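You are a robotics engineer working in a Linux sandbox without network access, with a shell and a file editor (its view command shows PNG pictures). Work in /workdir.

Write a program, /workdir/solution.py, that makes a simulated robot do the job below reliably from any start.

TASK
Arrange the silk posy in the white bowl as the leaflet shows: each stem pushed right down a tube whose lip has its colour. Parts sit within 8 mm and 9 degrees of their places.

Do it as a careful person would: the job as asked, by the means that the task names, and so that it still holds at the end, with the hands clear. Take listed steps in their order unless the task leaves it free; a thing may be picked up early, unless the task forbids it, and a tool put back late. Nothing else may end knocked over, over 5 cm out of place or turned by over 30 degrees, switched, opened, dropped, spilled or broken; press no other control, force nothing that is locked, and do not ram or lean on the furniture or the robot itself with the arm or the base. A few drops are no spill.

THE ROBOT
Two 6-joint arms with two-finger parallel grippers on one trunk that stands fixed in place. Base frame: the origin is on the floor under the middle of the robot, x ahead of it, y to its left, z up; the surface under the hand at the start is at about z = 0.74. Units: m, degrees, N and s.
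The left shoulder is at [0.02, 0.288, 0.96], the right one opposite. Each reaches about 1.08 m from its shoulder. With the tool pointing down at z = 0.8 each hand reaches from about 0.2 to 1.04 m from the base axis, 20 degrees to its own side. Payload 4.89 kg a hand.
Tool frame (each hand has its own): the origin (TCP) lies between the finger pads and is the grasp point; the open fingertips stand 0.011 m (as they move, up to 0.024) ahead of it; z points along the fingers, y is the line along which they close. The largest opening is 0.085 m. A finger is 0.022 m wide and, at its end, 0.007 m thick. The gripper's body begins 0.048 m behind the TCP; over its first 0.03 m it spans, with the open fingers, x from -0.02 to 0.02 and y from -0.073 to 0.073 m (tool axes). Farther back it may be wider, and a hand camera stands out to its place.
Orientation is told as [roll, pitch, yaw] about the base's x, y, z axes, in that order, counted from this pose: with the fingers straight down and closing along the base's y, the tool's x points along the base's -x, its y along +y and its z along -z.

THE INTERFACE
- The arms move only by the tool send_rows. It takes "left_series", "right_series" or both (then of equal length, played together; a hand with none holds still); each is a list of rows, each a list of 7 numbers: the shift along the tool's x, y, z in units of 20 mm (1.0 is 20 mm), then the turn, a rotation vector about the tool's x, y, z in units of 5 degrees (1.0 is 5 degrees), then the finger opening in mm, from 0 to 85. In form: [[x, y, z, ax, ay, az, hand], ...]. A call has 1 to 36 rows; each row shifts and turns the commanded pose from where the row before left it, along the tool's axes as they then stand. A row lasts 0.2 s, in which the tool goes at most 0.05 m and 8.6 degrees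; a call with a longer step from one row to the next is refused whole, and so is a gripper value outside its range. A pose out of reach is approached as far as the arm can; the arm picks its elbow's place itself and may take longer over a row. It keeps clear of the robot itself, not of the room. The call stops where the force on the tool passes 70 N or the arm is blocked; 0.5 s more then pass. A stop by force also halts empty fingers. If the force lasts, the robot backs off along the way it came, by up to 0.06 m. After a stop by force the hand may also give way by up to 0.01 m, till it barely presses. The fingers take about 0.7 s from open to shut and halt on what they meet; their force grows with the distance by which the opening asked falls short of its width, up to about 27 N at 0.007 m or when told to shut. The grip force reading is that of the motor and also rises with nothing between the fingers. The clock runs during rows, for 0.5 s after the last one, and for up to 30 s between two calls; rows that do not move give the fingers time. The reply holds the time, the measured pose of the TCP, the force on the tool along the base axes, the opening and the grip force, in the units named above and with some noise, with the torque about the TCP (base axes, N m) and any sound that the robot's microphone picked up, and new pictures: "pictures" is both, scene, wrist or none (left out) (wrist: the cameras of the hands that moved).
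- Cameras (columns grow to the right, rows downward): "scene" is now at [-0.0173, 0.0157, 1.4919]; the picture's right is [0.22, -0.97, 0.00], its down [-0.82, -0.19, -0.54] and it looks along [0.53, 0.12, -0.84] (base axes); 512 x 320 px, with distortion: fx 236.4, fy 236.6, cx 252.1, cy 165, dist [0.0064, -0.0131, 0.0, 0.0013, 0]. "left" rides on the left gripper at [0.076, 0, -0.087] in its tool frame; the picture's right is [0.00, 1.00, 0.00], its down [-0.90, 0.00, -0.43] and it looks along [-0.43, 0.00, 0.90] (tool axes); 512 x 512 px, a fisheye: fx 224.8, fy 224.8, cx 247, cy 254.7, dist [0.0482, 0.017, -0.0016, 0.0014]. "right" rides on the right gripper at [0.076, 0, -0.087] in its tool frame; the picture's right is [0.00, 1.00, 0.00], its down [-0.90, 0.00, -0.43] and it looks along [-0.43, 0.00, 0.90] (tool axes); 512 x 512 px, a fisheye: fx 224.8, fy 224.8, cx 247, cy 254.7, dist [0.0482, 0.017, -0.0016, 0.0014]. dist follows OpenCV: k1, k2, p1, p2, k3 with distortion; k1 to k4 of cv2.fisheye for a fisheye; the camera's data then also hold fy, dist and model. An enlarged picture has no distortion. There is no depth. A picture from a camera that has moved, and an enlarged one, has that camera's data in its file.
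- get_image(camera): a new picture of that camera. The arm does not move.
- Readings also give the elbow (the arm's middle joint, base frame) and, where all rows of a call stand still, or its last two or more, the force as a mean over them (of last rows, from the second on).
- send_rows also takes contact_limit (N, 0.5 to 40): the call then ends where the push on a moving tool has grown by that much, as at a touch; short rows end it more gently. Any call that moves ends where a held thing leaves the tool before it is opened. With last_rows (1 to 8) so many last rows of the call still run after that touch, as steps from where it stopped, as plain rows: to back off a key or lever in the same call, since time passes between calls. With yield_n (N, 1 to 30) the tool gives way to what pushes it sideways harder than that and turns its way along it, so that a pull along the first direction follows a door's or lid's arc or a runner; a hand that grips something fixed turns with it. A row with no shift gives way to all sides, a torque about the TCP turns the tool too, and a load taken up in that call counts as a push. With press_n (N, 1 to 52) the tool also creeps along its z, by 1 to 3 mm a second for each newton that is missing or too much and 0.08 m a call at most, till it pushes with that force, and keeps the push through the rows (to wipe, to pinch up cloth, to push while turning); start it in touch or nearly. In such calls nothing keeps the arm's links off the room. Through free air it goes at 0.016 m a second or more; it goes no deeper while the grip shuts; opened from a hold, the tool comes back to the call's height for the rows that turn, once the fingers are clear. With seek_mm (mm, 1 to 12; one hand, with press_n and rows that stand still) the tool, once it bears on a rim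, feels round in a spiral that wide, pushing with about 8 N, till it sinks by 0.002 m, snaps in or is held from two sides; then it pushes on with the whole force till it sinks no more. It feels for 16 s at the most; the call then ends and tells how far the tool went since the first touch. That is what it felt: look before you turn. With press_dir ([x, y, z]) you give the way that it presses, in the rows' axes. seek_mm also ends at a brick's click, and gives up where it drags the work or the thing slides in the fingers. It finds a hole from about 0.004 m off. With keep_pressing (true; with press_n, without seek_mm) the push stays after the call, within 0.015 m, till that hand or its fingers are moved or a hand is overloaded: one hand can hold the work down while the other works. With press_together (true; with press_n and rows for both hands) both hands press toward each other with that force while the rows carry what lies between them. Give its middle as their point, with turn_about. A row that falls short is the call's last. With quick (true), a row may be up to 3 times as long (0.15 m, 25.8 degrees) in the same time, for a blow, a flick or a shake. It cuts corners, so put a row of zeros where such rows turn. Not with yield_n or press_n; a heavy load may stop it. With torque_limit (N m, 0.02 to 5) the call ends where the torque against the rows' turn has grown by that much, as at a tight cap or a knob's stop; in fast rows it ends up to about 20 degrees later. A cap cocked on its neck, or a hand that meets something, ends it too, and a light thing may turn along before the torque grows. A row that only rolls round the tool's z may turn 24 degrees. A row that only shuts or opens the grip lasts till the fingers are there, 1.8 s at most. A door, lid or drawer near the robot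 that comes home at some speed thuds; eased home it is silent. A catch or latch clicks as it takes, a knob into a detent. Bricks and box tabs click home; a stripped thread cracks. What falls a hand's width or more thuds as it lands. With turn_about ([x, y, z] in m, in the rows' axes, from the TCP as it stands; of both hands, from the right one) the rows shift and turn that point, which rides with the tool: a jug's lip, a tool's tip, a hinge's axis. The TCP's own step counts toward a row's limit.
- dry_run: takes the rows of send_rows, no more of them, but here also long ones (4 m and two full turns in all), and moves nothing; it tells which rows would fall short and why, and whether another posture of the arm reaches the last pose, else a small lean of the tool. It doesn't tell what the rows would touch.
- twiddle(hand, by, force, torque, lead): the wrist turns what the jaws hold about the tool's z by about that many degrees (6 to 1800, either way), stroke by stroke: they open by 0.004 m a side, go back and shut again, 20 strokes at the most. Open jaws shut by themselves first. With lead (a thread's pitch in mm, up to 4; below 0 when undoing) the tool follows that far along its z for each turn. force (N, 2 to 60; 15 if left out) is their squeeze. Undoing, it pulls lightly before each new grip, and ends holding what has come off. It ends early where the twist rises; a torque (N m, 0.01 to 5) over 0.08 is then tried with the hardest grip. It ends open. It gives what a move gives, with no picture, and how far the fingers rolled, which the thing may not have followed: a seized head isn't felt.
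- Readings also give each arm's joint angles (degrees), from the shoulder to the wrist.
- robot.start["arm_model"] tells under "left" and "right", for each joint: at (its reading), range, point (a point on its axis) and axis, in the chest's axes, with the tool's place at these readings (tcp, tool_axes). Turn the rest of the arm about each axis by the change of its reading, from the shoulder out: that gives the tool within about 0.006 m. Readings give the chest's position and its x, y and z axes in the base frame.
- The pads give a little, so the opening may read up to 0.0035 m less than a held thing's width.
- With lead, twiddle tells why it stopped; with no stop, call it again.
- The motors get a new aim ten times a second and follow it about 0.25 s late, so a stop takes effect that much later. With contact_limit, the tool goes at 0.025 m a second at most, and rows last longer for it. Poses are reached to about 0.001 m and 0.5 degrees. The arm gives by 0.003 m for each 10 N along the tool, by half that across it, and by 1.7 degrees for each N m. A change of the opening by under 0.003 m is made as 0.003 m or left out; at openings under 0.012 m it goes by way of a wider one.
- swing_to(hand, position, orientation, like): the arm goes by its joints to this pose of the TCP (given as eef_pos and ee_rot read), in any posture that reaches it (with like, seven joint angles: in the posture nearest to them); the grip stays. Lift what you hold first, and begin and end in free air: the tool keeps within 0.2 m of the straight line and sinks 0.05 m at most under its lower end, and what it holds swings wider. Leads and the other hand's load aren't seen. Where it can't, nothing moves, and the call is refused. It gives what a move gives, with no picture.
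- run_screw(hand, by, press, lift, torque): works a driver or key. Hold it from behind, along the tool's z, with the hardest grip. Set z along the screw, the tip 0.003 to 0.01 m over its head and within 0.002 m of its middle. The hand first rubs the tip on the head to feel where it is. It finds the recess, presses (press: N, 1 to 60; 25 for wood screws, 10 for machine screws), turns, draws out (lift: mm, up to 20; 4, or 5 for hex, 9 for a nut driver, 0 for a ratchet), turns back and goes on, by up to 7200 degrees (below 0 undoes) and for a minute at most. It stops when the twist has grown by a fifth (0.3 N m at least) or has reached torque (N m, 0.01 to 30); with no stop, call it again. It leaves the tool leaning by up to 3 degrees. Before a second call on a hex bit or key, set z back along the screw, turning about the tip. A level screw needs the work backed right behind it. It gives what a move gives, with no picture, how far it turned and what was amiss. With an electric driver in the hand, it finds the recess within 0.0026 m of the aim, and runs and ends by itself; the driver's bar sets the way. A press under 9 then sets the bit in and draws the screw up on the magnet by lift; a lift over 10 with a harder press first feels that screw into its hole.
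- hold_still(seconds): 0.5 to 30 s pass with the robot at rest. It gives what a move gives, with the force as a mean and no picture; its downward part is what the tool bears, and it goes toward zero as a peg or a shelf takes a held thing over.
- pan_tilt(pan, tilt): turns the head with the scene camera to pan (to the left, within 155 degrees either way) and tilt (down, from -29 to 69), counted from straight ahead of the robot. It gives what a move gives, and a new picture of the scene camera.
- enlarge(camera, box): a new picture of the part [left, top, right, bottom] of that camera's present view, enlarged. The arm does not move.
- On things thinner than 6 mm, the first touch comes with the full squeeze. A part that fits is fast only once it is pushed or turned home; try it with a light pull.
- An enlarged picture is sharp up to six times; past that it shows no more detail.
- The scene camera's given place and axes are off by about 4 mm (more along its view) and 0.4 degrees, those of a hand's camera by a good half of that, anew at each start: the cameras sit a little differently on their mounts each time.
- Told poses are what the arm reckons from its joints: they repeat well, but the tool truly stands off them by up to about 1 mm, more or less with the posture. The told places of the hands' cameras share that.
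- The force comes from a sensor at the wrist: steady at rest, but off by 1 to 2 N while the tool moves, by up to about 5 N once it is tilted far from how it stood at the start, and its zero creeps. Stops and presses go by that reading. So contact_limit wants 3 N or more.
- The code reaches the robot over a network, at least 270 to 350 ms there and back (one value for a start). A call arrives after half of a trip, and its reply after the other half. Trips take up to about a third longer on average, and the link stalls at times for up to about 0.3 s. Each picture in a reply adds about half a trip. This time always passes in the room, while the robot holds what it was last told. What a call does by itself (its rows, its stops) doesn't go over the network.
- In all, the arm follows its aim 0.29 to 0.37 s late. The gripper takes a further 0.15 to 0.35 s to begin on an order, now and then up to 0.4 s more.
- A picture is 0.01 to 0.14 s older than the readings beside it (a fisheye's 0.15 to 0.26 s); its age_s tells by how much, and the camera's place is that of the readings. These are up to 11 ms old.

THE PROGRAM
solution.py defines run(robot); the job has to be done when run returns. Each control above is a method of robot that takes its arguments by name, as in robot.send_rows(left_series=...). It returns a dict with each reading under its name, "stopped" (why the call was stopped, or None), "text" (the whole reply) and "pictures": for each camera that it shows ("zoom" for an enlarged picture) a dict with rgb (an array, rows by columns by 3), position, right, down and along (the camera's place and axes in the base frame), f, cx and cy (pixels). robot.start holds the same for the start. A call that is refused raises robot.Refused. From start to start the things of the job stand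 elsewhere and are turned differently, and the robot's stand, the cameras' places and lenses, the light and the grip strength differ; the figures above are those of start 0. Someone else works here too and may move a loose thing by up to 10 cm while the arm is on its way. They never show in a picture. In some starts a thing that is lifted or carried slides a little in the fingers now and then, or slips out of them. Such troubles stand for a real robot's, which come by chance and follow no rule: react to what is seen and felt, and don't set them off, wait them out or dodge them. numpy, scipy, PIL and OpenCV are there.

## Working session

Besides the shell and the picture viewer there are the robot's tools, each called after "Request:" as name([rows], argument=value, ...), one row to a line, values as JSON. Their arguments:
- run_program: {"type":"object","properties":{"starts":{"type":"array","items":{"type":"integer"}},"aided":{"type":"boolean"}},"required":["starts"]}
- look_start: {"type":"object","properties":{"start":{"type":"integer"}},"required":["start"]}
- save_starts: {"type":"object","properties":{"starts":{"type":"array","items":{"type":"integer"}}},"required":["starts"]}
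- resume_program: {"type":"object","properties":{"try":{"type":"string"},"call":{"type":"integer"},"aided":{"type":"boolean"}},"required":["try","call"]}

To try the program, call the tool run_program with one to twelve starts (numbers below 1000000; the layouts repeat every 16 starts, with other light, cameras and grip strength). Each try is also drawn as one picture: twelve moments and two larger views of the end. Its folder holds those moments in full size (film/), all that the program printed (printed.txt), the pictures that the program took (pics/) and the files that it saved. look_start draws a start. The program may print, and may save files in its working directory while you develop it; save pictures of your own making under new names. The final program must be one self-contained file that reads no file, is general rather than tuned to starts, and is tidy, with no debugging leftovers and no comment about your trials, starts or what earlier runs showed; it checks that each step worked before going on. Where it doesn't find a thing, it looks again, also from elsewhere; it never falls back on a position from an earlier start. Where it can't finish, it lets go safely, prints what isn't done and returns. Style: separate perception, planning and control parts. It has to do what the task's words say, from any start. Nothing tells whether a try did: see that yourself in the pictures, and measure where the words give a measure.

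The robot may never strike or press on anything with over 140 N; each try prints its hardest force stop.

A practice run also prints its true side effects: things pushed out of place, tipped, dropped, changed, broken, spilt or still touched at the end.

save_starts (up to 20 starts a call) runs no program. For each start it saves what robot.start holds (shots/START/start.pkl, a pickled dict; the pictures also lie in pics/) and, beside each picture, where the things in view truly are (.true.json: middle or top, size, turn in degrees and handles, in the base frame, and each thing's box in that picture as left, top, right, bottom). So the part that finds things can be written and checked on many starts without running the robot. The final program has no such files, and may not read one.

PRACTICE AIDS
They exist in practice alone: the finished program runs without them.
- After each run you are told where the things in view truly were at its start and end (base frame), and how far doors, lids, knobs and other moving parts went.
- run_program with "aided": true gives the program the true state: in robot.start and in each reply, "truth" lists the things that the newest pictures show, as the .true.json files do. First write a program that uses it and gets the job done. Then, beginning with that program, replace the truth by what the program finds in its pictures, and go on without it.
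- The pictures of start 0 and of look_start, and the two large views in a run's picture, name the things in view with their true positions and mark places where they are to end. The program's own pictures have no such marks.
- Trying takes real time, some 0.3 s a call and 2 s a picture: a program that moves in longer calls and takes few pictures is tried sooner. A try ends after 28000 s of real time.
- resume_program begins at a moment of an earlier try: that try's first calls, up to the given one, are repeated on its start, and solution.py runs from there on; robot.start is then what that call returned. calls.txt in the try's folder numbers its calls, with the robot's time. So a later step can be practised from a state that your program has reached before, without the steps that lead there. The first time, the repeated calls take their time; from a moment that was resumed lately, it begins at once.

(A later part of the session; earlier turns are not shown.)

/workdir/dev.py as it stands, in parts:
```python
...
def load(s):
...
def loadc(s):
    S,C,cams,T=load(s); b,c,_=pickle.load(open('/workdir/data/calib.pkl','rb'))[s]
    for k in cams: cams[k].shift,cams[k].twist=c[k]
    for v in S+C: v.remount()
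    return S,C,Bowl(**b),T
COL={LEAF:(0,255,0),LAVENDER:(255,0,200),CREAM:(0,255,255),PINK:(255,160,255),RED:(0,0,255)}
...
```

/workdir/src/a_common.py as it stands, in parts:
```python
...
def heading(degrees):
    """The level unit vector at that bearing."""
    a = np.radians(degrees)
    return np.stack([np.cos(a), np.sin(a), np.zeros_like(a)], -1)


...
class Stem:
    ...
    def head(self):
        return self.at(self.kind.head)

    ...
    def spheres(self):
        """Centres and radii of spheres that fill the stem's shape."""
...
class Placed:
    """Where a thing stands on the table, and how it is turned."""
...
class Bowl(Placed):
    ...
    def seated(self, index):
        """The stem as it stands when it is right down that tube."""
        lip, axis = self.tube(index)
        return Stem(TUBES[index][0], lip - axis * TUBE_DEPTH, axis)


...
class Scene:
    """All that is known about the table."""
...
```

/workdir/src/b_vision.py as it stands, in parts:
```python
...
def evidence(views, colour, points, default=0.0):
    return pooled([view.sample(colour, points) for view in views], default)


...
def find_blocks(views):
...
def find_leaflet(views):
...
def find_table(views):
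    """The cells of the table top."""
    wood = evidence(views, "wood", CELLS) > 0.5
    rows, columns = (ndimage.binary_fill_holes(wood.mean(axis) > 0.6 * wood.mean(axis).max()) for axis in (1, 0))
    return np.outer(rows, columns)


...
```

```bash
cd /workdir && cat src/b_vision.py
```

```text
# =============================================================================
# Perception
# =============================================================================

WOOD = np.array([0.28, -0.32])  # log red/green and log blue/green of the table in white light


def ramp(x, zero, one):
    return np.clip((x - zero) / (one - zero), 0, 1)


@dataclass
class Camera:
    """What has been learnt about one hand camera: its colour cast and its mounting error."""
    cast: np.ndarray = None
    shift: np.ndarray = field(default_factory=lambda: np.zeros(3))
    twist: np.ndarray = field(default_factory=lambda: np.zeros(3))


class View:
    """An enlarged picture, as maps that tell how well each pixel fits each colour."""

    def __init__(self, picture, camera):
        self.camera = camera
        self.told_place = np.array(picture["position"], float)
        self.told_axes = np.array([picture[k] for k in ("right", "down", "along")], float).T
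        self.focal, self.middle = picture["f"], np.array([picture["cx"], picture["cy"]])
        self.remount()
        smooth = cv2.GaussianBlur(picture["rgb"].astype(np.float32), (0, 0), 0.8)
        red, light, blue = cv2.split(np.log(smooth + 4))
        self.maps = {"light": light, "warm": red - light, "cold": blue - light}
        if camera.cast is None:
            table = grid(np.arange(0.36, 0.72, 0.005), np.arange(-0.38, 0.68, 0.005), [TABLE])
            camera.cast = np.array([np.nanmedian(self.sample(m, table)) for m in ("warm", "cold")]) - WOOD
        a, b = self.maps.pop("warm") - float(camera.cast[0]), self.maps.pop("cold") - float(camera.cast[1])
        unclipped = ramp(smooth.max(-1), 245, 225)
        crimson = ramp(a - 1.2 * b, 0.65, 0.95) * ramp(a, 0.6, 0.9) * ramp(b, -0.35, -0.15)
        self.maps.update(
            green=ramp(-a - 0.35 * b, 0.04, 0.4) * unclipped,
            lime=ramp(-a, 0.2, 0.38),
            purple=ramp(np.minimum(b - 0.2, b - 0.8 * a), 0, 0.2),
            pink=ramp(a, 0.3, 0.42) * ramp(b, -0.03, 0.12) * ramp(b - 0.6 * a, 0.05, -0.05) * (1 - crimson),
            red=crimson,
            cream=ramp(a, 0.17, 0.12) * np.maximum(
                ramp(a, -0.03, 0.01) * ramp(b, -0.04, -0.08) * ramp(b, -0.36, -0.26), 1 - unclipped),
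            white=ramp(np.hypot(a, b), 0.18, 0.09) * ramp(light - float(np.median(light)), -0.3, 0.1),
            wood=ramp(a, 0.12, 0.18) * ramp(a, 0.55, 0.45) * ramp(b, -0.08, -0.16))
        self.maps["stick"] = cv2.GaussianBlur(cv2.dilate(self.maps["green"], np.ones((5, 5))), (0, 0), 1.5)

    def remount(self):
        self.place = self.told_place + self.told_axes @ self.camera.shift
        self.axes = self.told_axes @ Rotation.from_rotvec(self.camera.twist).as_matrix()

    def project(self, points):
        local = (points - self.place) @ self.axes
        return local[..., :2] * (self.focal / np.maximum(local[..., 2:], 1e-3)) + self.middle

    def shows(self, points, border=0):
        return np.all(np.abs(self.project(points) - 255.5) < 255.5 - border, -1)

    def sample(self, colour, points):
        """The map's value where the points appear; NaN outside the picture."""
        pixels = self.project(points).astype(np.float32).reshape(-1, 2)
        count = len(pixels)
        pixels = np.resize(pixels, (count // 512 + 1, 512, 2))
        values = cv2.remap(self.maps[colour], pixels, None, cv2.INTER_LINEAR, borderValue=np.nan)
        return values.ravel()[:count].reshape(points.shape[:-1])

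    def level_with(self, points, height):
        """Where the lines of sight to the points cross that height."""
        rays = points - self.place
        return self.place + rays * ((height - self.place[2]) / np.minimum(rays[..., 2:], -1e-6))


def pooled(values, default=0.0):
    """The mean over the views that have a value."""
    values = np.asarray(values)
    seen = np.isfinite(values).sum(0)
    return np.where(seen > 0, np.nansum(values, 0) / np.maximum(seen, 1), default)


def evidence(views, colour, points, default=0.0):
    return pooled([view.sample(colour, points) for view in views], default)


def maximise(score, start, spread, rounds=10, samples=150):
    """Cross-entropy search: the best parameters near the start, and their score."""
    mean, cover = np.array(start, float), np.diag(np.square(spread))
    for _ in range(rounds):
        trials = RANDOM.multivariate_normal(mean, cover, samples, method="cholesky")
        best = trials[np.argsort(-score(trials))[:samples // 8]]
        cover = 0.25 * cover + 0.75 * (best - mean).T @ (best - mean) / len(best)
        mean = best.mean(0)
    return mean, float(score(mean[None])[0])


def placed_points(poses, points):
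    """The points (in a thing's own axes) for each row x, y, yaw of the poses."""
    along, across = heading(poses[:, 2])[:, None], heading(poses[:, 2] + 90)[:, None]
    origin = np.column_stack([poses[:, :2], np.zeros(len(poses))])[:, None]
    return origin + points[:, :1] * along + points[:, 1:2] * across + points[:, 2:] * UP


# ----- the bowl --------------------------------------------------------------

def search_bowl(views):
    """The bowl's rough place, from its white rim round green foam and then from its lips."""
    step = 0.003
    cells = grid(np.arange(0.25, 0.9, step), np.arange(-0.45, 0.75, step), [BOWL_RIM])[:, :, 0]
    radius = length(grid(np.arange(-30, 31), np.arange(-30, 31))) * step
    rim, foam = np.abs(radius - 0.078) < 0.003, radius < 0.07
    fit = (cv2.filter2D(evidence(views, "white", cells), -1, rim / rim.sum())
           * cv2.filter2D(evidence(views, "green", cells), -1, foam / foam.sum()))
    x, y, _ = cells.reshape(-1, 3)[fit.argmax()]
    upright = Bowl(0, 0, 0)
    rings = {kind.lip: np.vstack([upright.tube(i)[0] + 0.005 * heading(np.arange(0, 360, 60))
                                  for i, (k, _) in enumerate(TUBES) if k is kind]) for kind in KINDS}

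    def score(poses):
        return sum(evidence(views, lip, placed_points(poses, ring)).mean(1) for lip, ring in rings.items())

    near = np.arange(-0.009, 0.01, 0.003)
    poses = grid(x + near, y + near, np.arange(-45, 45, 3)).reshape(-1, 3)
    return Bowl(*maximise(score, poses[score(poses).argmax()], [0.002, 0.002, 2], 5, 80)[0])


def sight_lips(view, bowl):
    """For each lip that shows clearly: its tube, and the ray to its middle in the camera's axes."""
    shifts = grid(*[np.arange(-0.005, 0.0051, 0.0005)] * 2).reshape(-1, 2)
    around = heading(np.arange(0, 360, 22.5))[:, :2]
    sightings = []
    for index, (kind, _) in enumerate(TUBES):
        top, axis = bowl.tube(index)
        middle = top - axis * LIP_HEIGHT / 2
        if not view.shows(middle, 15):
            continue
        plane = frame(middle - view.place, view.axes[:, 0])[:, :2].T
        outward = around @ plane
        rise = (outward @ axis)[:, None]
        outline = middle + LIP_RADIUS * unit(outward - rise * axis) + np.sign(rise) * axis * LIP_HEIGHT / 2
        outline = outline + (shifts @ plane)[:, None]
        fit = np.nan_to_num(view.sample(kind.lip, outline - 0.001 * outward)
                            - view.sample(kind.lip, outline + 0.001 * outward)).mean(1)
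        if fit.max() > 0.4:
            weight = np.maximum(fit - 0.75 * fit.max(), 0)
            seen = middle + weight @ shifts @ plane / weight.sum()
            sightings.append((view, index, unit((seen - view.place) @ view.axes)))
    return sightings


def lip_misses(sightings, bowl):
    """By how many millimetres each ray misses its lip."""
    middles = [top - axis * LIP_HEIGHT / 2 for top, axis in map(bowl.tube, range(len(TUBES)))]
    local = np.array([(middles[index] - view.place) @ view.axes for view, index, _ in sightings])
    return 1000 * np.cross(local, np.array([ray for _, _, ray in sightings]))


def refine_bowl(views, bowl):
    """The bowl fitted to the lips near where they are expected, or None if they are not there."""
    for _ in range(2):
        sightings = [s for view in views for s in sight_lips(view, bowl)]
        if len({index for _, index, _ in sightings}) < 4:
            return None
        bowl = Bowl(*least_squares(lambda v: lip_misses(sightings, Bowl(*v)).ravel(), [bowl.x, bowl.y, bowl.yaw],
                                   x_scale=[0.001, 0.001, 1], loss="cauchy", f_scale=0.5).x)
    return bowl if np.sum(length(lip_misses(sightings, bowl)) < 1.2) >= 4 else None


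def calibrate(views, cameras, bowl):
    """Finds the mounting errors of the cameras together with the bowl's place, which it returns."""
    likely = np.repeat([0.003, np.radians(0.3)], 3)

    def misses(values):
        for camera, error in zip(cameras, values[3:].reshape(-1, 6) * likely):
            camera.shift, camera.twist = error[:3], error[3:]
        for view in views:
            view.remount()
        return np.concatenate([lip_misses(sightings, Bowl(*values[:3])).ravel(), 0.5 * values[3:]])

    values = np.concatenate([[bowl.x, bowl.y, bowl.yaw], np.zeros(6 * len(cameras))])
    for _ in range(3):
        sightings = [s for view in views for s in sight_lips(view, Bowl(*values[:3]))]
        if len(sightings) < len(TUBES):
            return None
        values = least_squares(misses, values, x_scale="jac", loss="soft_l1", f_scale=0.7).x
        misses(values)
    return Bowl(*values[:3])


# ----- the blocks and the leaflet --------------------------------------------

CELL = 0.004
CELLS = grid(np.arange(0.16, 0.96, CELL), np.arange(-0.56, 0.84, CELL), [TABLE])[:, :, 0]


def search_rectangles(image, half, count):
    """The poses of the rectangles of that size that stand out most brightly in an image over CELLS."""
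    reach = np.arange(-60, 61) * CELL
    yaws, fits = np.arange(-45, 45, 3), []
    for yaw in yaws:
        edge = np.max(np.abs(grid(reach, reach) @ turn(UP, yaw)[:2, :2]) - half, -1)
        inside, outside = np.abs(edge + 0.007) < 0.005, np.abs(edge - 0.007) < 0.005
        fits.append(cv2.filter2D(image, -1, inside / inside.sum() - outside / outside.sum()))
    fits, poses = np.array(fits), []
    for _ in range(count):
        k, i, j = np.unravel_index(fits.argmax(), fits.shape)
        poses.append(np.array([*CELLS[i, j, :2], yaws[k]]))
        fits[:, length(CELLS - CELLS[i, j]) < 2 * min(half)] = -np.inf
    return poses


def edge_fit(views, colour, poses, inside, outside):
    """For each pose, the share of an outline across which the colour's map steps down."""
    inside, outside = placed_points(poses, inside), placed_points(poses, outside)
    steps = [np.clip((view.sample(colour, inside) - view.sample(colour, outside)) / 0.3, -0.3, 1) for view in views]
    return pooled(steps).mean(1)


def block_fit(views, poses):
    side = grid([1.0], np.linspace(-0.9, 0.9, 12), [0.0]).reshape(-1, 3)
    square = np.vstack([side @ turn(UP, a) for a in (0, 90, 180, 270)])
    return edge_fit(views, "light", poses, *[square * (BLOCK_HALF + d) + UP * BLOCK_TOP for d in (-0.002, 0.002)])


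def find_blocks(views):
    cells = CELLS + UP * (BLOCK_TOP - TABLE)
    image = evidence(views, "light", cells, 4.0)
    wood = ndimage.uniform_filter(evidence(views, "wood", cells), 45)
    blocks = []
    for pose in search_rectangles(image, (BLOCK_HALF, BLOCK_HALF), 8):
        pose, fit = maximise(lambda poses: block_fit(views, poses), pose, [0.003, 0.003, 2], 8, 80)
        if fit > 0.65 and wood[cell_of(pose)] > 0.4:
            blocks.append(Placed(*pose))
    return blocks


def cell_of(points):
    index = np.round((points[..., :2] - CELLS[0, 0, :2]) / CELL).astype(int)
    return tuple(np.moveaxis(np.clip(index, 0, np.array(CELLS.shape[:2]) - 1), -1, 0))


def find_leaflet(views):
    slope = np.cross(Y, LEAFLET_FACE)

    def outline(inset):
        half = LEAFLET_WIDTH / 2 - inset
        foot = [slope * inset + Y * half * t for t in np.linspace(-0.98, 0.98, 20)]
        sides = [slope * t + Y * half * side for side in (-1, 1) for t in np.linspace(0.01, 0.08, 6)]
        return np.array(foot + sides) + UP * TABLE

    paper = evidence(views, "white", CELLS) * (CELLS[..., 0] > 0.5)
    pose = search_rectangles(paper, (0.06, LEAFLET_WIDTH / 2), 1)[0]
    pose[:2] -= 0.06 * heading(pose[2])[:2]
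    for inset, spread in ((0.012, [0.02, 0.02, 4]), (0.004, [0.005, 0.008, 1])):
        inside, outside = outline(inset), outline(-inset)
        pose, fit = maximise(lambda poses: edge_fit(views, "white", poses, inside, outside), pose, spread)
    return Placed(*pose) if fit > 0.5 else None


# ----- the stems -------------------------------------------------------------

def hidden(view, points, scene):
    """Whether a block hides the points, or the bowl or the leaflet is in line with them."""
    if scene is None:
        return np.zeros(points.shape[:-1], bool)
    result = length((view.level_with(points, BOWL_RIM) - scene.bowl.centre)[..., :2]) < BOWL_RADIUS + 0.002
    if scene.leaflet:
        eye = scene.leaflet.local(view.place)
        rays = scene.leaflet.local(points) - eye
        hit = eye - rays * (eye @ LEAFLET_FACE / np.minimum(rays @ LEAFLET_FACE, -1e-6))[..., None]
        result |= (np.abs(hit[..., 1]) < LEAFLET_WIDTH / 2 + 0.003) & (hit[..., 2] > -0.002)
    low = points[..., 2] < BLOCK_TOP
    at_top = view.level_with(points[low], BLOCK_TOP)
    for block in scene.blocks:
        result[low] |= np.abs(block.local(at_top)[:, :2]).max(-1) < BLOCK_HALF
    return result


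class Template:
    """Probes in and round a stem's image: each has a place on the stem and offsets across and along
    that image. The stick and its tip ought to be green, the head of its own colour, and the probes
    just outside of them not."""
    WEIGHTS = np.array([0.5, -0.45, 0.12, -0.12, 0.38, -0.2])
    STICK_FIRST = WEIGHTS * [1, 1, 1, 1, 0.25, 0.25]
    UNSEEN = np.array([0.3, 0.3, 0.7, 0.1, 0.3, 0.3])

    def __init__(self, kind):
        def row(places, across=(0.0,)):
            return grid(places, across, [0.0]).reshape(-1, 3)

        def ring(radius, bearings):
            return np.column_stack([np.full(len(bearings), kind.head), radius * heading(bearings)[:, [1, 0]]])

        stick, end = np.linspace(0.004, kind.bare, 12), np.array([0.001, 0.0025, 0.005])
        groups = [row(stick, [-0.0015, 0.0015]), row(stick, [-0.0035, 0.0035]), row(end), row(-end)]
        if kind is LEAF:
            groups += [row(np.linspace(0.078, 0.108, 5), [-0.007, 0, 0.007]), ring(0.031, np.arange(-120, 121, 30))]
        elif kind is LAVENDER:
            groups += [row(np.linspace(0.073, 0.116, 6), [-0.003, 0.003]),
                       np.vstack([row([0.085, 0.105], [-0.011, 0.011]),
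                                  grid([0.073], [-0.002, 0.002], [-0.008]).reshape(-1, 3),
                                  grid([0.116], [-0.002, 0.002], [0.008]).reshape(-1, 3)])]
        else:
            groups += [ring(0.011, np.arange(0, 360, 40)), ring(kind.width / 2 + 0.003, np.arange(0, 360, 30))]
        self.kind, self.probes = kind, np.vstack(groups)
        self.member = np.repeat(np.eye(len(groups)), [len(group) for group in groups], 0)
        self.on_stick = self.member[:, :4].any(1)

    def points(self, view, tips, axes):
        sight = unit(tips + axes * self.kind.length / 2 - view.place)
        across = unit(np.cross(axes, sight))
        return tips[:, None] + self.probes @ np.stack([axes, across, np.cross(sight, across)], 1)

    def usable(self, view, stem, scene):
        """The probes that neither the scene nor the stem's own head hides."""
        points = self.points(view, stem.tip[None], stem.axis[None])[0]
        beside_head = length(np.cross(stem.head - view.place, unit(points - view.place))) > 0.5 * self.kind.width
        return (beside_head | ~self.on_stick) & ~hidden(view, points, scene)

    def fit(self, views, usable, tips, axes):
        """For each stem, the mean evidence in each group of probes."""
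        doubt = 0.15 * self.member.sum(0)
        total, count, split = np.tile(doubt * self.UNSEEN, (len(tips), 1)), doubt, self.on_stick.sum()
        for view, mask in zip(views, usable):
            points = self.points(view, tips, axes)
            values = np.hstack([view.sample("green", points[:, :split]), view.sample(self.kind.colour, points[:, split:])])
            seen = np.isfinite(values) & mask
            total, count = total + np.where(seen, values, 0) @ self.member, count + seen @ self.member
        return total / count


TEMPLATES = {kind: Template(kind) for kind in KINDS}


def refine_stem(views, stem, scene=None, spread=0.003, rounds=10, weights=Template.WEIGHTS):
    """The stem moved to where it fits the views best."""
    template = TEMPLATES[stem.kind]
    views = [view for view in views if view.shows(stem.at(np.array([0, 0.5, 1]) * stem.kind.length)).any()]
    usable = [template.usable(view, stem, scene) for view in views]
    standing = scene is not None and stem.is_upright
    sideways = frame(stem.axis, np.roll(stem.axis, 1) + [0.1, 0.2, -0.3]).T

    def poses(shifts):
        tips = stem.tip + shifts[:, :3] @ sideways
        axes = unit(stem.head + shifts[:, [3, 4, 2]] @ sideways - tips)
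        if standing:
            tips[:, 2] = np.clip(tips[:, 2], TABLE, HOLE_BOTTOM)
        return tips, axes

    def fits(shifts):
        return template.fit(views, usable, *poses(shifts))

    best = maximise(lambda shifts: fits(shifts) @ weights, np.zeros(5), np.full(5, spread), rounds, 120)[0][None]
    tips, axes = poses(best)
    return Stem(stem.kind, tips[0], axes[0], float(fits(best)[0] @ Template.WEIGHTS))


def find_table(views):
    """The cells of the table top."""
    wood = evidence(views, "wood", CELLS) > 0.5
    rows, columns = (ndimage.binary_fill_holes(wood.mean(axis) > 0.6 * wood.mean(axis).max()) for axis in (1, 0))
    return np.outer(rows, columns)


def head_candidates(views, scene, region):
    """Kinds and places that have the head's colour, over the head's size, in all views."""
    heights = np.arange(0.75, 0.89, 0.01)
    points = CELLS[region] + UP * (heights[:, None, None] - TABLE)
    clear = [view.shows(points) for view in views]
    for view, mask in zip(views, clear):
        mask[mask] = ~hidden(view, points[mask], scene)
    seen = np.sum(clear, 0)
    for kind in KINDS:
        total = np.zeros(seen.shape)
        for view, mask in zip(views, clear):
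            total[mask] += np.nan_to_num(view.sample(kind.colour, points[mask]))
        volume = np.zeros((len(heights), *region.shape))
        volume[:, region] = total / (seen + 0.5)
        size = 2 * int(0.3 * kind.width / CELL) + 1
        volume = ndimage.uniform_filter(volume, (1, size, size)) - 0.7 * ndimage.uniform_filter(volume, (1, 21, 21))
        for _ in range(3 * kind.count + 3):
            k, i, j = np.unravel_index(volume.argmax(), volume.shape)
            if volume[k, i, j] < 0.3:
                break
            yield kind, CELLS[i, j] + UP * (heights[k] - TABLE)
            volume[max(k - 3, 0):k + 4, length(CELLS - CELLS[i, j]) < 0.02] = 0


def stems_from_head(views, kind, head, scene):
    """The stems that fit best with their head near that place."""
    rise = np.linspace(-0.5, 1, 3000)
    axes = heading(np.arange(len(rise)) * 137.508) * np.sqrt(1 - rise ** 2)[:, None] + UP * rise[:, None]
    axes = axes[head[2] - rise * kind.head > TABLE - 0.03]
    points = head - axes[:, None] * (kind.head - np.linspace(0.005, kind.bare, 8))[:, None]
    fit = pooled([np.where(hidden(view, points, scene), np.nan, view.sample("stick", points)) for view in views], 0.3).mean(1)
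    guesses = []
    while len(guesses) < 3 and fit.max() > 0.4:
        axis = axes[fit.argmax()]
        guesses.append(Stem(kind, head - axis * kind.head, axis))
        fit[angle_between(axes, axis) < 25] = 0
    if head[2] > TABLE + 0.6 * kind.head:
        guesses.append(Stem(kind, np.append(head[:2], HOLE_BOTTOM), UP))
    return [refine_stem(views, guess, scene, 0.004, 7) for guess in guesses]


def is_supported(stem, scene):
    """Whether a stem can rest like that: lying, leaning on something low, or standing at a block."""
    if stem.is_upright:
        return any(np.abs(block.local(stem.tip)[:2]).max() < BLOCK_HALF + 0.015 for block in scene.blocks)
    return TABLE - 0.03 < stem.tip[2] < BLOCK_TOP + 0.015 and stem.head[2] < 0.83


def is_ghost(views, stem, others):
    """Whether nearly all of the stem's image belongs to the other stems."""
    if not others:
        return False
    centres, radii = (np.concatenate(parts) for parts in zip(*[other.spheres() for other in others]))
    points = stem.at(np.linspace(0, stem.kind.length, 20))
    taken = []
    for view in views:
        miss = length(np.cross((centres - view.place)[:, None], unit(points - view.place)))
        taken.append(np.where(view.shows(points), np.any(miss < radii[:, None] + 0.002, 0), np.nan))
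    return pooled(taken, 1).mean() > 0.7 or any(length(stem.head - other.head) < 0.012 for other in others)


def find_stems(views, scene, region):
    """The loose stems over that region of the table, the clearest first."""
    found = []
    for kind, head in head_candidates(views, scene, region):
        found += stems_from_head([view for view in views if view.shows(head)], kind, head, scene)
    found = [refine_stem(views, stem, scene, 0.002) for stem in found if stem.score > 0.3]
    stems = []
    for stem in sorted(found, key=lambda stem: -stem.score):
        if stem.score > 0.3 and is_supported(stem, scene) and not is_ghost(views, stem, stems):
            stems.append(stem)
    return stems
```

```bash
cd /workdir && cat base.py && cat dev.py && cat exp2.py
```

```text
import numpy as np, pickle, time, cv2
from scipy.spatial.transform import Rotation as Rot
UP=np.array([0,0,1.])
R0=np.diag([-1.,1.,-1.])
def rot_of(rpy): return Rot.from_euler('xyz',rpy,degrees=True).as_matrix()@R0
def unit(v): v=np.asarray(v,float); return v/np.linalg.norm(v)
def frame(z,x):
    z=unit(z); y=unit(np.cross(z,x)); return np.column_stack([np.cross(y,z),y,z])
def turn(axis,deg): return Rot.from_rotvec(unit(axis)*np.radians(deg)).as_matrix()
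class Kin:
    def __init__(s,m,chest):
        k=[0,1,3,4,5,6]
        P=np.array(m['point'])[k]+chest; A=np.array(m['axis'])[k]; s.q0=np.array(m['at'])[k]; s.range=np.array(m['range'])[k]
        tcp=np.array(m['tcp'])+chest; R=np.array(m['tool_axes']).T
        s.base=P[0]; n=A[1]; 
        fl=lambda v: np.linalg.norm(v-(v@n)*n)
        s.upper=fl(P[2]-P[1]); s.fore=fl(P[3]-P[2]); s.tool=(tcp-P[4])@R[:,2]; w=tcp-s.tool*R[:,2]
        s.wrist=np.linalg.norm(w-P[4]); s.off=(w-s.base)@n
        s.th0=s.angles(tcp,R); a6=unit(np.cross(R[:,2],n))
        s.sign=np.sign([A[0]@UP,A[1]@n,A[2]@n,A[3]@n,A[4]@a6,A[5]@R[:,2]])
    def angles(s,p,R):
        z=R[:,2]; w=p-s.tool*z-s.base
        phi=np.arctan2(w[1],w[0])-np.arcsin(s.off/np.hypot(w[0],w[1]))
        e=np.array([np.cos(phi),np.sin(phi),0]); n=np.cross(UP,e); a=unit(np.cross(z,n)); k=w-s.wrist*a
        r,h=k@e,k[2]; c=(r*r+h*h-s.upper**2-s.fore**2)/(2*s.upper*s.fore)
        if abs(c)>1: return None
        b=np.arccos(c); sh=np.arctan2(r,h)-np.arctan2(s.fore*np.sin(b),s.upper+s.fore*c)
        w1=np.pi/2-np.arctan2(a[2],a@e)-sh-b
        return np.degrees([phi,sh,b,w1,np.arcsin(z@n),np.arctan2(R[:,1]@a,-R[:,0]@a)])
    def ik(s,p,R):
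        th=s.angles(p,R)
        if th is None: return None
        q=s.q0+s.sign*(th-s.th0); q[5]=(q[5]+180)%360-180; return q
class Arm:
    def __init__(s,robot,side,model=None):
        s.r=robot; s.side=side; s.gap=85.; s.read(robot.start); s.kin=Kin((model or robot.start['arm_model'])[side],np.array(robot.start['chest position']))
        s.gap=min(85.,round(robot.start[side+'_finger_gap']*1000)); 
        if robot.start[side+'_finger_force']>5: s.gap=0.
    def read(s,rep):
        s.rep=rep
        s.p=np.array(rep[s.side+'_eef_pos'],float); s.R=rot_of(rep[s.side+'_ee_rot']); s.F=np.array(rep[s.side+'_contact_force'])
    def rows(s,p,R,step=0.045,ang=8.):
        qa,qb=s.kin.ik(s.p,s.R),s.kin.ik(p,R); za,zb=s.R[:,2],R[:,2]
        def pose(t):
            z=unit(za+(zb-za)*t); pt=s.p+(p-s.p)*t; Rt=frame(z,[1,0,0]); q=s.kin.ik(pt,Rt)
            return pt,Rt@turn(UP,s.kin.sign[5]*(qa[5]+(qb[5]-qa[5])*t-q[5]))
        n=int(max(1,np.ceil(np.linalg.norm(p-s.p)/step)))
        while True:
            ps=[(s.p,s.R)]+[pose(i/n) for i in range(1,n+1)]
            rows=[[float(v) for v in list(Ra.T@(pb-pa)/0.02)+list(np.degrees(Rot.from_matrix(Ra.T@Rb).as_rotvec())/5)+[s.gap]] for (pa,Ra),(pb,Rb) in zip(ps,ps[1:])]
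            if max(np.linalg.norm(r[3:6]) for r in rows)*5<=ang: return rows
            n+=1
    def go(s,p,R=None,gap=None,step=0.045,ang=8.,still=0,tag='',**kw):
        if R is None: R=s.R
        if gap is not None: s.gap=gap
        p=np.array(p,float)
        rows=s.rows(p,R,step,ang)+[[0,0,0,0,0,0,s.gap]]*still
        while rows:
            rep=s.r.send_rows(**{s.side+'_series':rows[:36]},**kw); rows=rows[36:]
            s.read(rep)
            if rep['stopped']: print('STOP',rep['stopped']); break
        print(tag,s.side,'err mm',np.round((s.p-p)*1000,1),'deg',np.round(np.degrees(Rot.from_matrix(R@s.R.T).as_rotvec()),1),'F',rep[s.side+'_contact_force'],'gap',rep[s.side+'_finger_gap'],rep[s.side+'_finger_force'],'q',rep[s.side+'_joint angles'],'t',rep['t'])
        return rep
    def grip(s,gap,n=1,**kw):
        s.gap=gap
        rep=s.r.send_rows(**{s.side+'_series':[[0,0,0,0,0,0,gap]]*n},**kw); s.read(rep)
        print('grip',s.side,gap,'->',rep[s.side+'_finger_gap'],rep[s.side+'_finger_force'],'F',rep['left_contact_force'],rep['right_contact_force'],rep['stopped'],rep.get('sound'),'t',rep['t'])
        return rep
LOG=[]
def keep(name,rep):
    LOG.append((name,dict(rep))); pickle.dump(LOG,open('log.pkl','wb'))
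def ray(d,uv):
    x=(np.array(uv,float)-[d['cx'],d['cy']])/d['f']
    if d.get('model')=='fisheye':
        x=cv2.fisheye.undistortPoints(x.reshape(1,1,2),np.eye(3),np.array(d['dist']))[0,0]
    return unit(x[0]*np.array(d['right'])+x[1]*np.array(d['down'])+np.array(d['along']))
def onz(d,uv,z):
    r=ray(d,uv); return np.array(d['position'])+r*(z-d['position'][2])/r[2]
import glob,pickle,time,sys
for f in sorted(glob.glob('/workdir/src/[a-d]_*.py')): exec(compile(open(f).read(),f,'exec'))
def load(s):
    log=pickle.load(open(f'/workdir/data/survey{s}.pkl','rb')); cams={k:Camera() for k in ('left','right')}
    for n,r in log:
        if n=='calib' and cams[r['side']].cast is None: View(r['pictures']['zoom'],cams[r['side']])
    V={'survey':[],'calib':[]}
    for n,r in log:
        v=View(r['pictures']['zoom'],cams[r['side']]); v.rgb=r['pictures']['zoom']['rgb']; v.side=r['side']; V[n].append(v)
    truth={}
    for n,r in log:
        for t in r['truth']: truth[(t['name'],tuple(t['centre']))]=t
    return V['survey'],V['calib'],cams,list(truth.values())
def loadc(s):
    S,C,cams,T=load(s); b,c,_=pickle.load(open('/workdir/data/calib.pkl','rb'))[s]
    for k in cams: cams[k].shift,cams[k].twist=c[k]
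    for v in S+C: v.remount()
    return S,C,Bowl(**b),T
COL={LEAF:(0,255,0),LAVENDER:(255,0,200),CREAM:(0,255,255),PINK:(255,160,255),RED:(0,0,255)}
def draw(v,stems,scale=1):
    im=cv2.resize(v.rgb[...,::-1],None,fx=scale,fy=scale,interpolation=cv2.INTER_CUBIC)
    for st in stems:
        uv=np.round(((v.project(st.at(np.array([0,st.kind.bare,st.kind.head,st.kind.length])))+.5)*scale-.5)*16).astype(int)
        if np.abs(uv).max()>3e4*scale: continue
        cv2.line(im,tuple(uv[0]),tuple(uv[3]),COL[st.kind],1,cv2.LINE_AA,4)
        for p in uv: cv2.circle(im,tuple(p),24,(255,255,255),-1,cv2.LINE_AA,4)
        cv2.putText(im,f'{st.score:.2f}',tuple(uv[2]//16+[8,-8]),0,.4,(255,255,0))
    return im
B=np.array([0.503,0.174,0])
def tube(r,z,t,a):
    a=np.radians(a); t=np.radians(t); e=np.array([np.cos(a),np.sin(a),0]); return B+e*r+UP*z, e*np.sin(t)+UP*np.cos(t)
def show(rep,near):
    for t in rep.get('truth',[]):
        if np.linalg.norm(np.array(t['centre'])-near)<0.09: print('   ',t['name'],t['centre'],t['yaw'],t['tilt'])
def zoom(robot,side,box=[127,100,367,340]): return robot.enlarge(camera=side,box=box)
def transfer(robot,L,Rr,tip,top,sg,sh,lip,ax,alpha,length):
    u=unit(top-tip); g=tip+u*sg; RA=frame(-UP,-u); pA=np.array([g[0],g[1],0.767])
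    L.go(pA+UP*0.2,RA,gap=22); L.go(pA+UP*0.04,still=2); zoom(robot,'left'); L.go(pA,step=0.01); L.grip(0,2)
    L.go(pA+UP*0.2,still=2,pictures='wrist')
    tipA=RA.T@(tip-pA); uA=RA.T@u
    H=np.array([0.40,0.0,0.95]); RH=frame([0,-1,-1],[0,1,-1]); L.go(H,RH,still=2)
    tipW=L.p+L.R@tipA; uW=L.R@uA; head=tipW+uW*sh
    m=unit(np.cross(L.R[:,2],uW)); m=m*np.sign(-m[0]); a=np.radians(alpha)
    RB=frame(-uW*np.cos(a)-m*np.sin(a),m)
    Rr.go(head-RB[:,2]*0.08,RB,gap=60,still=2,pictures='both'); zoom(robot,'right')
    Rr.go(head-RB[:,2]*0.003,step=0.02,still=2); zoom(robot,'right',[127,150,367,390]); Rr.grip(0,2); zoom(robot,'right',[127,150,367,390])
    tipB=Rr.R.T@(tipW-Rr.p); uB=Rr.R.T@uW
    L.grip(30,2); L.go(L.p-L.R[:,2]*0.08,still=2); show(zoom(robot,'left'),head); print('predicted centre',tipW+uW*length/2); zoom(robot,'right')
    L.go([0.42,0.42,1.05],rot_of([0,0,0]))
    insert(robot,Rr,tipB,uB,lip,ax,length)
def insert(robot,A,tipB,uB,lip,ax,length):
    m=unit(np.cross(np.cross(ax,UP),ax)); R=frame(-ax,m)@frame(-uB,[1,0,0]).T
    p=lip-R@tipB
    A.go(p+ax*0.02+UP*0.1,R); A.go(p+ax*0.012,still=2,pictures='both'); show(zoom(robot,A.side),lip); print('predicted centre',lip+ax*(0.012+length/2))
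    for i in range(8):
        rep=A.go(p-ax*(0.008*i),step=0.004,contact_limit=12,still=2,tag='ins%d'%i); print('     along',round(A.F@ax,1),'depth',round((p-A.p)@ax*1000,1),rep['text'][-150:].split('head pan')[1])
        if rep['stopped']: break
    show(zoom(robot,A.side),lip)
    A.grip(min(85,rep[A.side+'_finger_gap']*1000+14),3); A.go(A.p-A.R[:,2]*0.07,still=2,pictures='both'); show(zoom(robot,A.side),lip)
    A.go(A.p+UP*0.1)
def run(robot):
    L=Arm(robot,'left'); Rr=Arm(robot,'right')
    for gap in (0,22):
        L.go([0.66,0.15,0.80],rot_of([0,0,0]),gap=gap,still=3); L.go([0.66,0.15,0.75],step=0.002,contact_limit=5); print('touch',gap,L.p,L.F); L.go([0.66,0.15,0.80])
    L.go([0.6,0.15,1.0])
    transfer(robot,L,Rr,np.array([0.305,0.176,0.7425]),np.array([0.382,0.273,0.761]),0.05,0.098,*tube(0.0617,0.809,35,-90),25,0.122)
    Rr.go([0.45,-0.3,1.1],rot_of([0,0,0]))
    transfer(robot,L,Rr,np.array([0.398,0.003,0.7425]),np.array([0.347,0.136,0.762]),0.08,0.130,*tube(0.026,0.813,15,180),0,0.145)
    h=np.array([0.519,-0.071,0.848]); a=np.radians(30); RB=frame([0,-np.sin(a),-np.cos(a)],[0,1,0])
    Rr.go(h-RB[:,2]*0.15,RB,gap=40); Rr.go(h-RB[:,2]*0.06,still=2); zoom(robot,'right'); Rr.go(h,step=0.02,still=2); Rr.grip(0,2); zoom(robot,'right')
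    tipB=Rr.R.T@(np.array([0.519,-0.071,0.748])-Rr.p); uB=Rr.R.T@UP
    for i in range(1,6): Rr.go(h+UP*0.008*i,step=0.004,still=2,tag='pull')
    Rr.go(h+UP*0.15)
    insert(robot,Rr,tipB,uB,*tube(0.0714,0.808,37,-45),0.119)
```

View /workdir/start0/pics/000_scene.png

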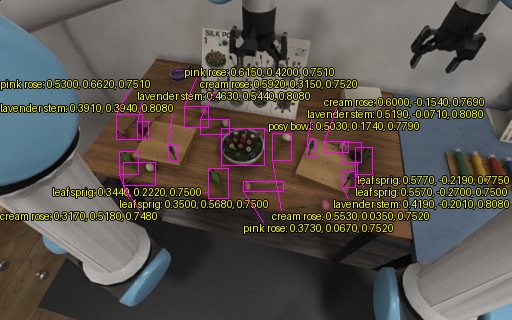

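```bash
cd /workdir && cat t3.py all.sh exp4.py && ls data runs v | head -120
```

```text
from dev import *
for s in map(int,sys.argv[1:]):
    S,C,b,T=loadc(s); t0=time.time()
    sc=Scene(b,find_leaflet(S),find_blocks(S)); st=find_stems(S,sc,ndimage.binary_dilation(find_table(S),iterations=12)); o=[]
    for k in KINDS:
        o.append('| '+k.name[:4])
        for x in st:
            if x.kind is k:
                c=x.at(k.length/2); ts=[length(np.array(t['centre'])-c) for t in T if t['name']==k.name]
                e=min(ts+[1]); o.append(f"{x.score*100:.0f}"+('' if e<.007 else f'(e{e*1000:.0f})' if e<.03 else '?'))
    print(s,len(sc.blocks),round(time.time()-t0),*o)
    pickle.dump([(KINDS.index(x.kind),x.tip,x.axis,x.score) for x in st],open(f'data/stems{s}.pkl','wb'))
python3 $1 0 1 2 3 4 5 6 7 > o1.txt 2>&1 & python3 $1 8 9 10 11 12 13 14 15 > o2.txt 2>&1; wait; cat o1.txt o2.txt
def run(robot):
    A={s:Arm(robot,s) for s in ('left','right')}
    B=np.array([t for t in robot.start['truth'] if t['name']=='posy bowl'][0]['centre']); B[2]=0.81
    def snap(a,name,box):
        rep=robot.enlarge(camera=a.side,box=box); rep=dict(rep); rep['side']=a.side; rep['tcp']=a.p; rep['R']=a.R; rep['reply']={k:v for k,v in a.rep.items() if k!='pictures'}; LOG.append((name,rep))
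    V=rot_of([0,0,0])
    for side,sg,ys in (('right',-1,(-0.28,-0.1,0.08)),('left',1,(0.26,0.44,0.62))):
        a=A[side]; o=A['left' if side=='right' else 'right']
        if side=='right': o.go([0.5,0.55,1.07],V)
        for x,y in [(0.42,y) for y in ys[::-sg]]+[(0.62,y) for y in ys[::sg]]:
            a.go([x+0.076,y,1.06],V,gap=85,still=1); snap(a,'survey',[127,35,367,280])
        for yaw,tilt,dist in ((0,0,0.26),(-sg*100,0,0.18),(sg*70,0,0.18),(0,20,0.18)):
            R=rot_of([0,-tilt,yaw]); cam=B-dist*(R@unit([-0.2,0,1])); a.go(cam-R@[0.076,0,-0.087],R,still=2); snap(a,'calib',[127,80,367,300])
        a.go([0.45,0.16+sg*0.42,1.07],V)
    pickle.dump(LOG,open('log.pkl','wb'))
data:
calib.pkl
stems0.pkl
stems1.pkl
stems10.pkl
stems11.pkl
stems12.pkl
stems13.pkl
stems14.pkl
stems15.pkl
stems2.pkl
stems3.pkl
stems4.pkl
stems5.pkl
stems6.pkl
stems7.pkl
stems8.pkl
stems9.pkl
survey0.pkl
survey1.pkl
survey10.pkl
survey11.pkl
survey12.pkl
survey13.pkl
survey14.pkl
survey15.pkl
survey2.pkl
survey3.pkl
survey4.pkl
survey5.pkl
survey6.pkl
survey7.pkl
survey8.pkl
survey9.pkl

runs:
002_start1
003_start0
004_start0
005_start0
006_start0
006_start1
006_start2
006_start3
006_start4
006_start5
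006_start6
006_start7
007_start10
007_start11
007_start12
007_start13
007_start14
007_start15
007_start8
007_start9

v:
a.png
b.png
c.png
l0.png
o0.png
o1.png
scene0.png
scene1.png
scene2.png
scene3.png
```

```bash
cd /workdir && export OMP_NUM_THREADS=1 && cat > t6.py <<'EOF'
from dev import *
for s in map(int,sys.argv[1:]):
    S,C,b,T=loadc(s)
    sc=Scene(b,find_leaflet(S),find_blocks(S)); table=find_table(S)
    st=[Stem(KINDS[k],t,a,c) for k,t,a,c in pickle.load(open(f'data/stems{s}.pkl','rb'))]
    keep=[]
    for k in KINDS: keep+=[x for x in st if x.kind is k][:k.count]
    wood=evidence(S,'wood',CELLS)
    pickle.dump(dict(bowl=vars(b),leaflet=vars(sc.leaflet),blocks=[vars(x) for x in sc.blocks],stems=[(KINDS.index(x.kind),x.tip,x.axis,x.score) for x in keep],table=table,wood=wood),open(f'data/scene{s}.pkl','wb'))
EOF
bash all.sh t6.py
cat >> dev.py <<'EOF'
def scene_of(s):
    d=pickle.load(open(f'/workdir/data/scene{s}.pkl','rb'))
    sc=Scene(Bowl(**d['bowl']),Placed(**d['leaflet']),[Placed(**b) for b in d['blocks']],[Stem(KINDS[k],t,a,c) for k,t,a,c in d['stems']])
    sc.bare=d['wood']>.5
    return sc,d
def topmap(sc,wood=None,k=600):
    W,H=int(1.4*k),int(.8*k); px=lambda p:(int((.84-p[1])*k),int((.96-p[0])*k))
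    im=np.zeros((H,W,3),np.uint8)
    if wood is not None: im[:]=cv2.resize((wood[::-1,::-1]*70).astype(np.uint8),(W,H))[...,None]
    for b in sc.blocks: cv2.polylines(im,[np.array([px(b.centre+heading(b.yaw+45+a)*BLOCK_HALF*2**.5) for a in (0,90,180,270)])],True,(80,160,220))
    cv2.circle(im,px(sc.bowl.centre),int(k*BOWL_RADIUS),(255,255,255))
    l=sc.leaflet; cv2.line(im,px(l.centre+heading(l.yaw+90)*.213),px(l.centre-heading(l.yaw+90)*.213),(255,255,255))
    for st in sc.loose+[sc.bowl.seated(i) for i in sc.filled]:
        for c,r in zip(*st.spheres()): cv2.circle(im,px(c),max(1,int(r*k)),COL[st.kind],1)
        if st.tip[2]>.756 or (st.head[2]>.772 and not st.is_upright): cv2.putText(im,f'{(st.tip[2]-TABLE)*1000:.0f}/{(st.head[2]-TABLE)*1000:.0f}',px(st.head),0,.35,(255,255,0))
    return im
EOF
cat > t7.py <<'EOF'
from dev import *
ims=[]
for s in range(16):
    sc,d=scene_of(s); im=topmap(sc,d['wood'],560); cv2.putText(im,str(s),(5,25),0,.8,(255,255,255)); ims.append(im)
for j in range(2):
    cv2.imwrite(f'v/{"ab"[j]}.png',np.vstack([np.hstack(ims[8*j+2*i:8*j+2*i+2]) for i in range(4)]))
EOF
python3 t7.py
```

```text
(no output)
```

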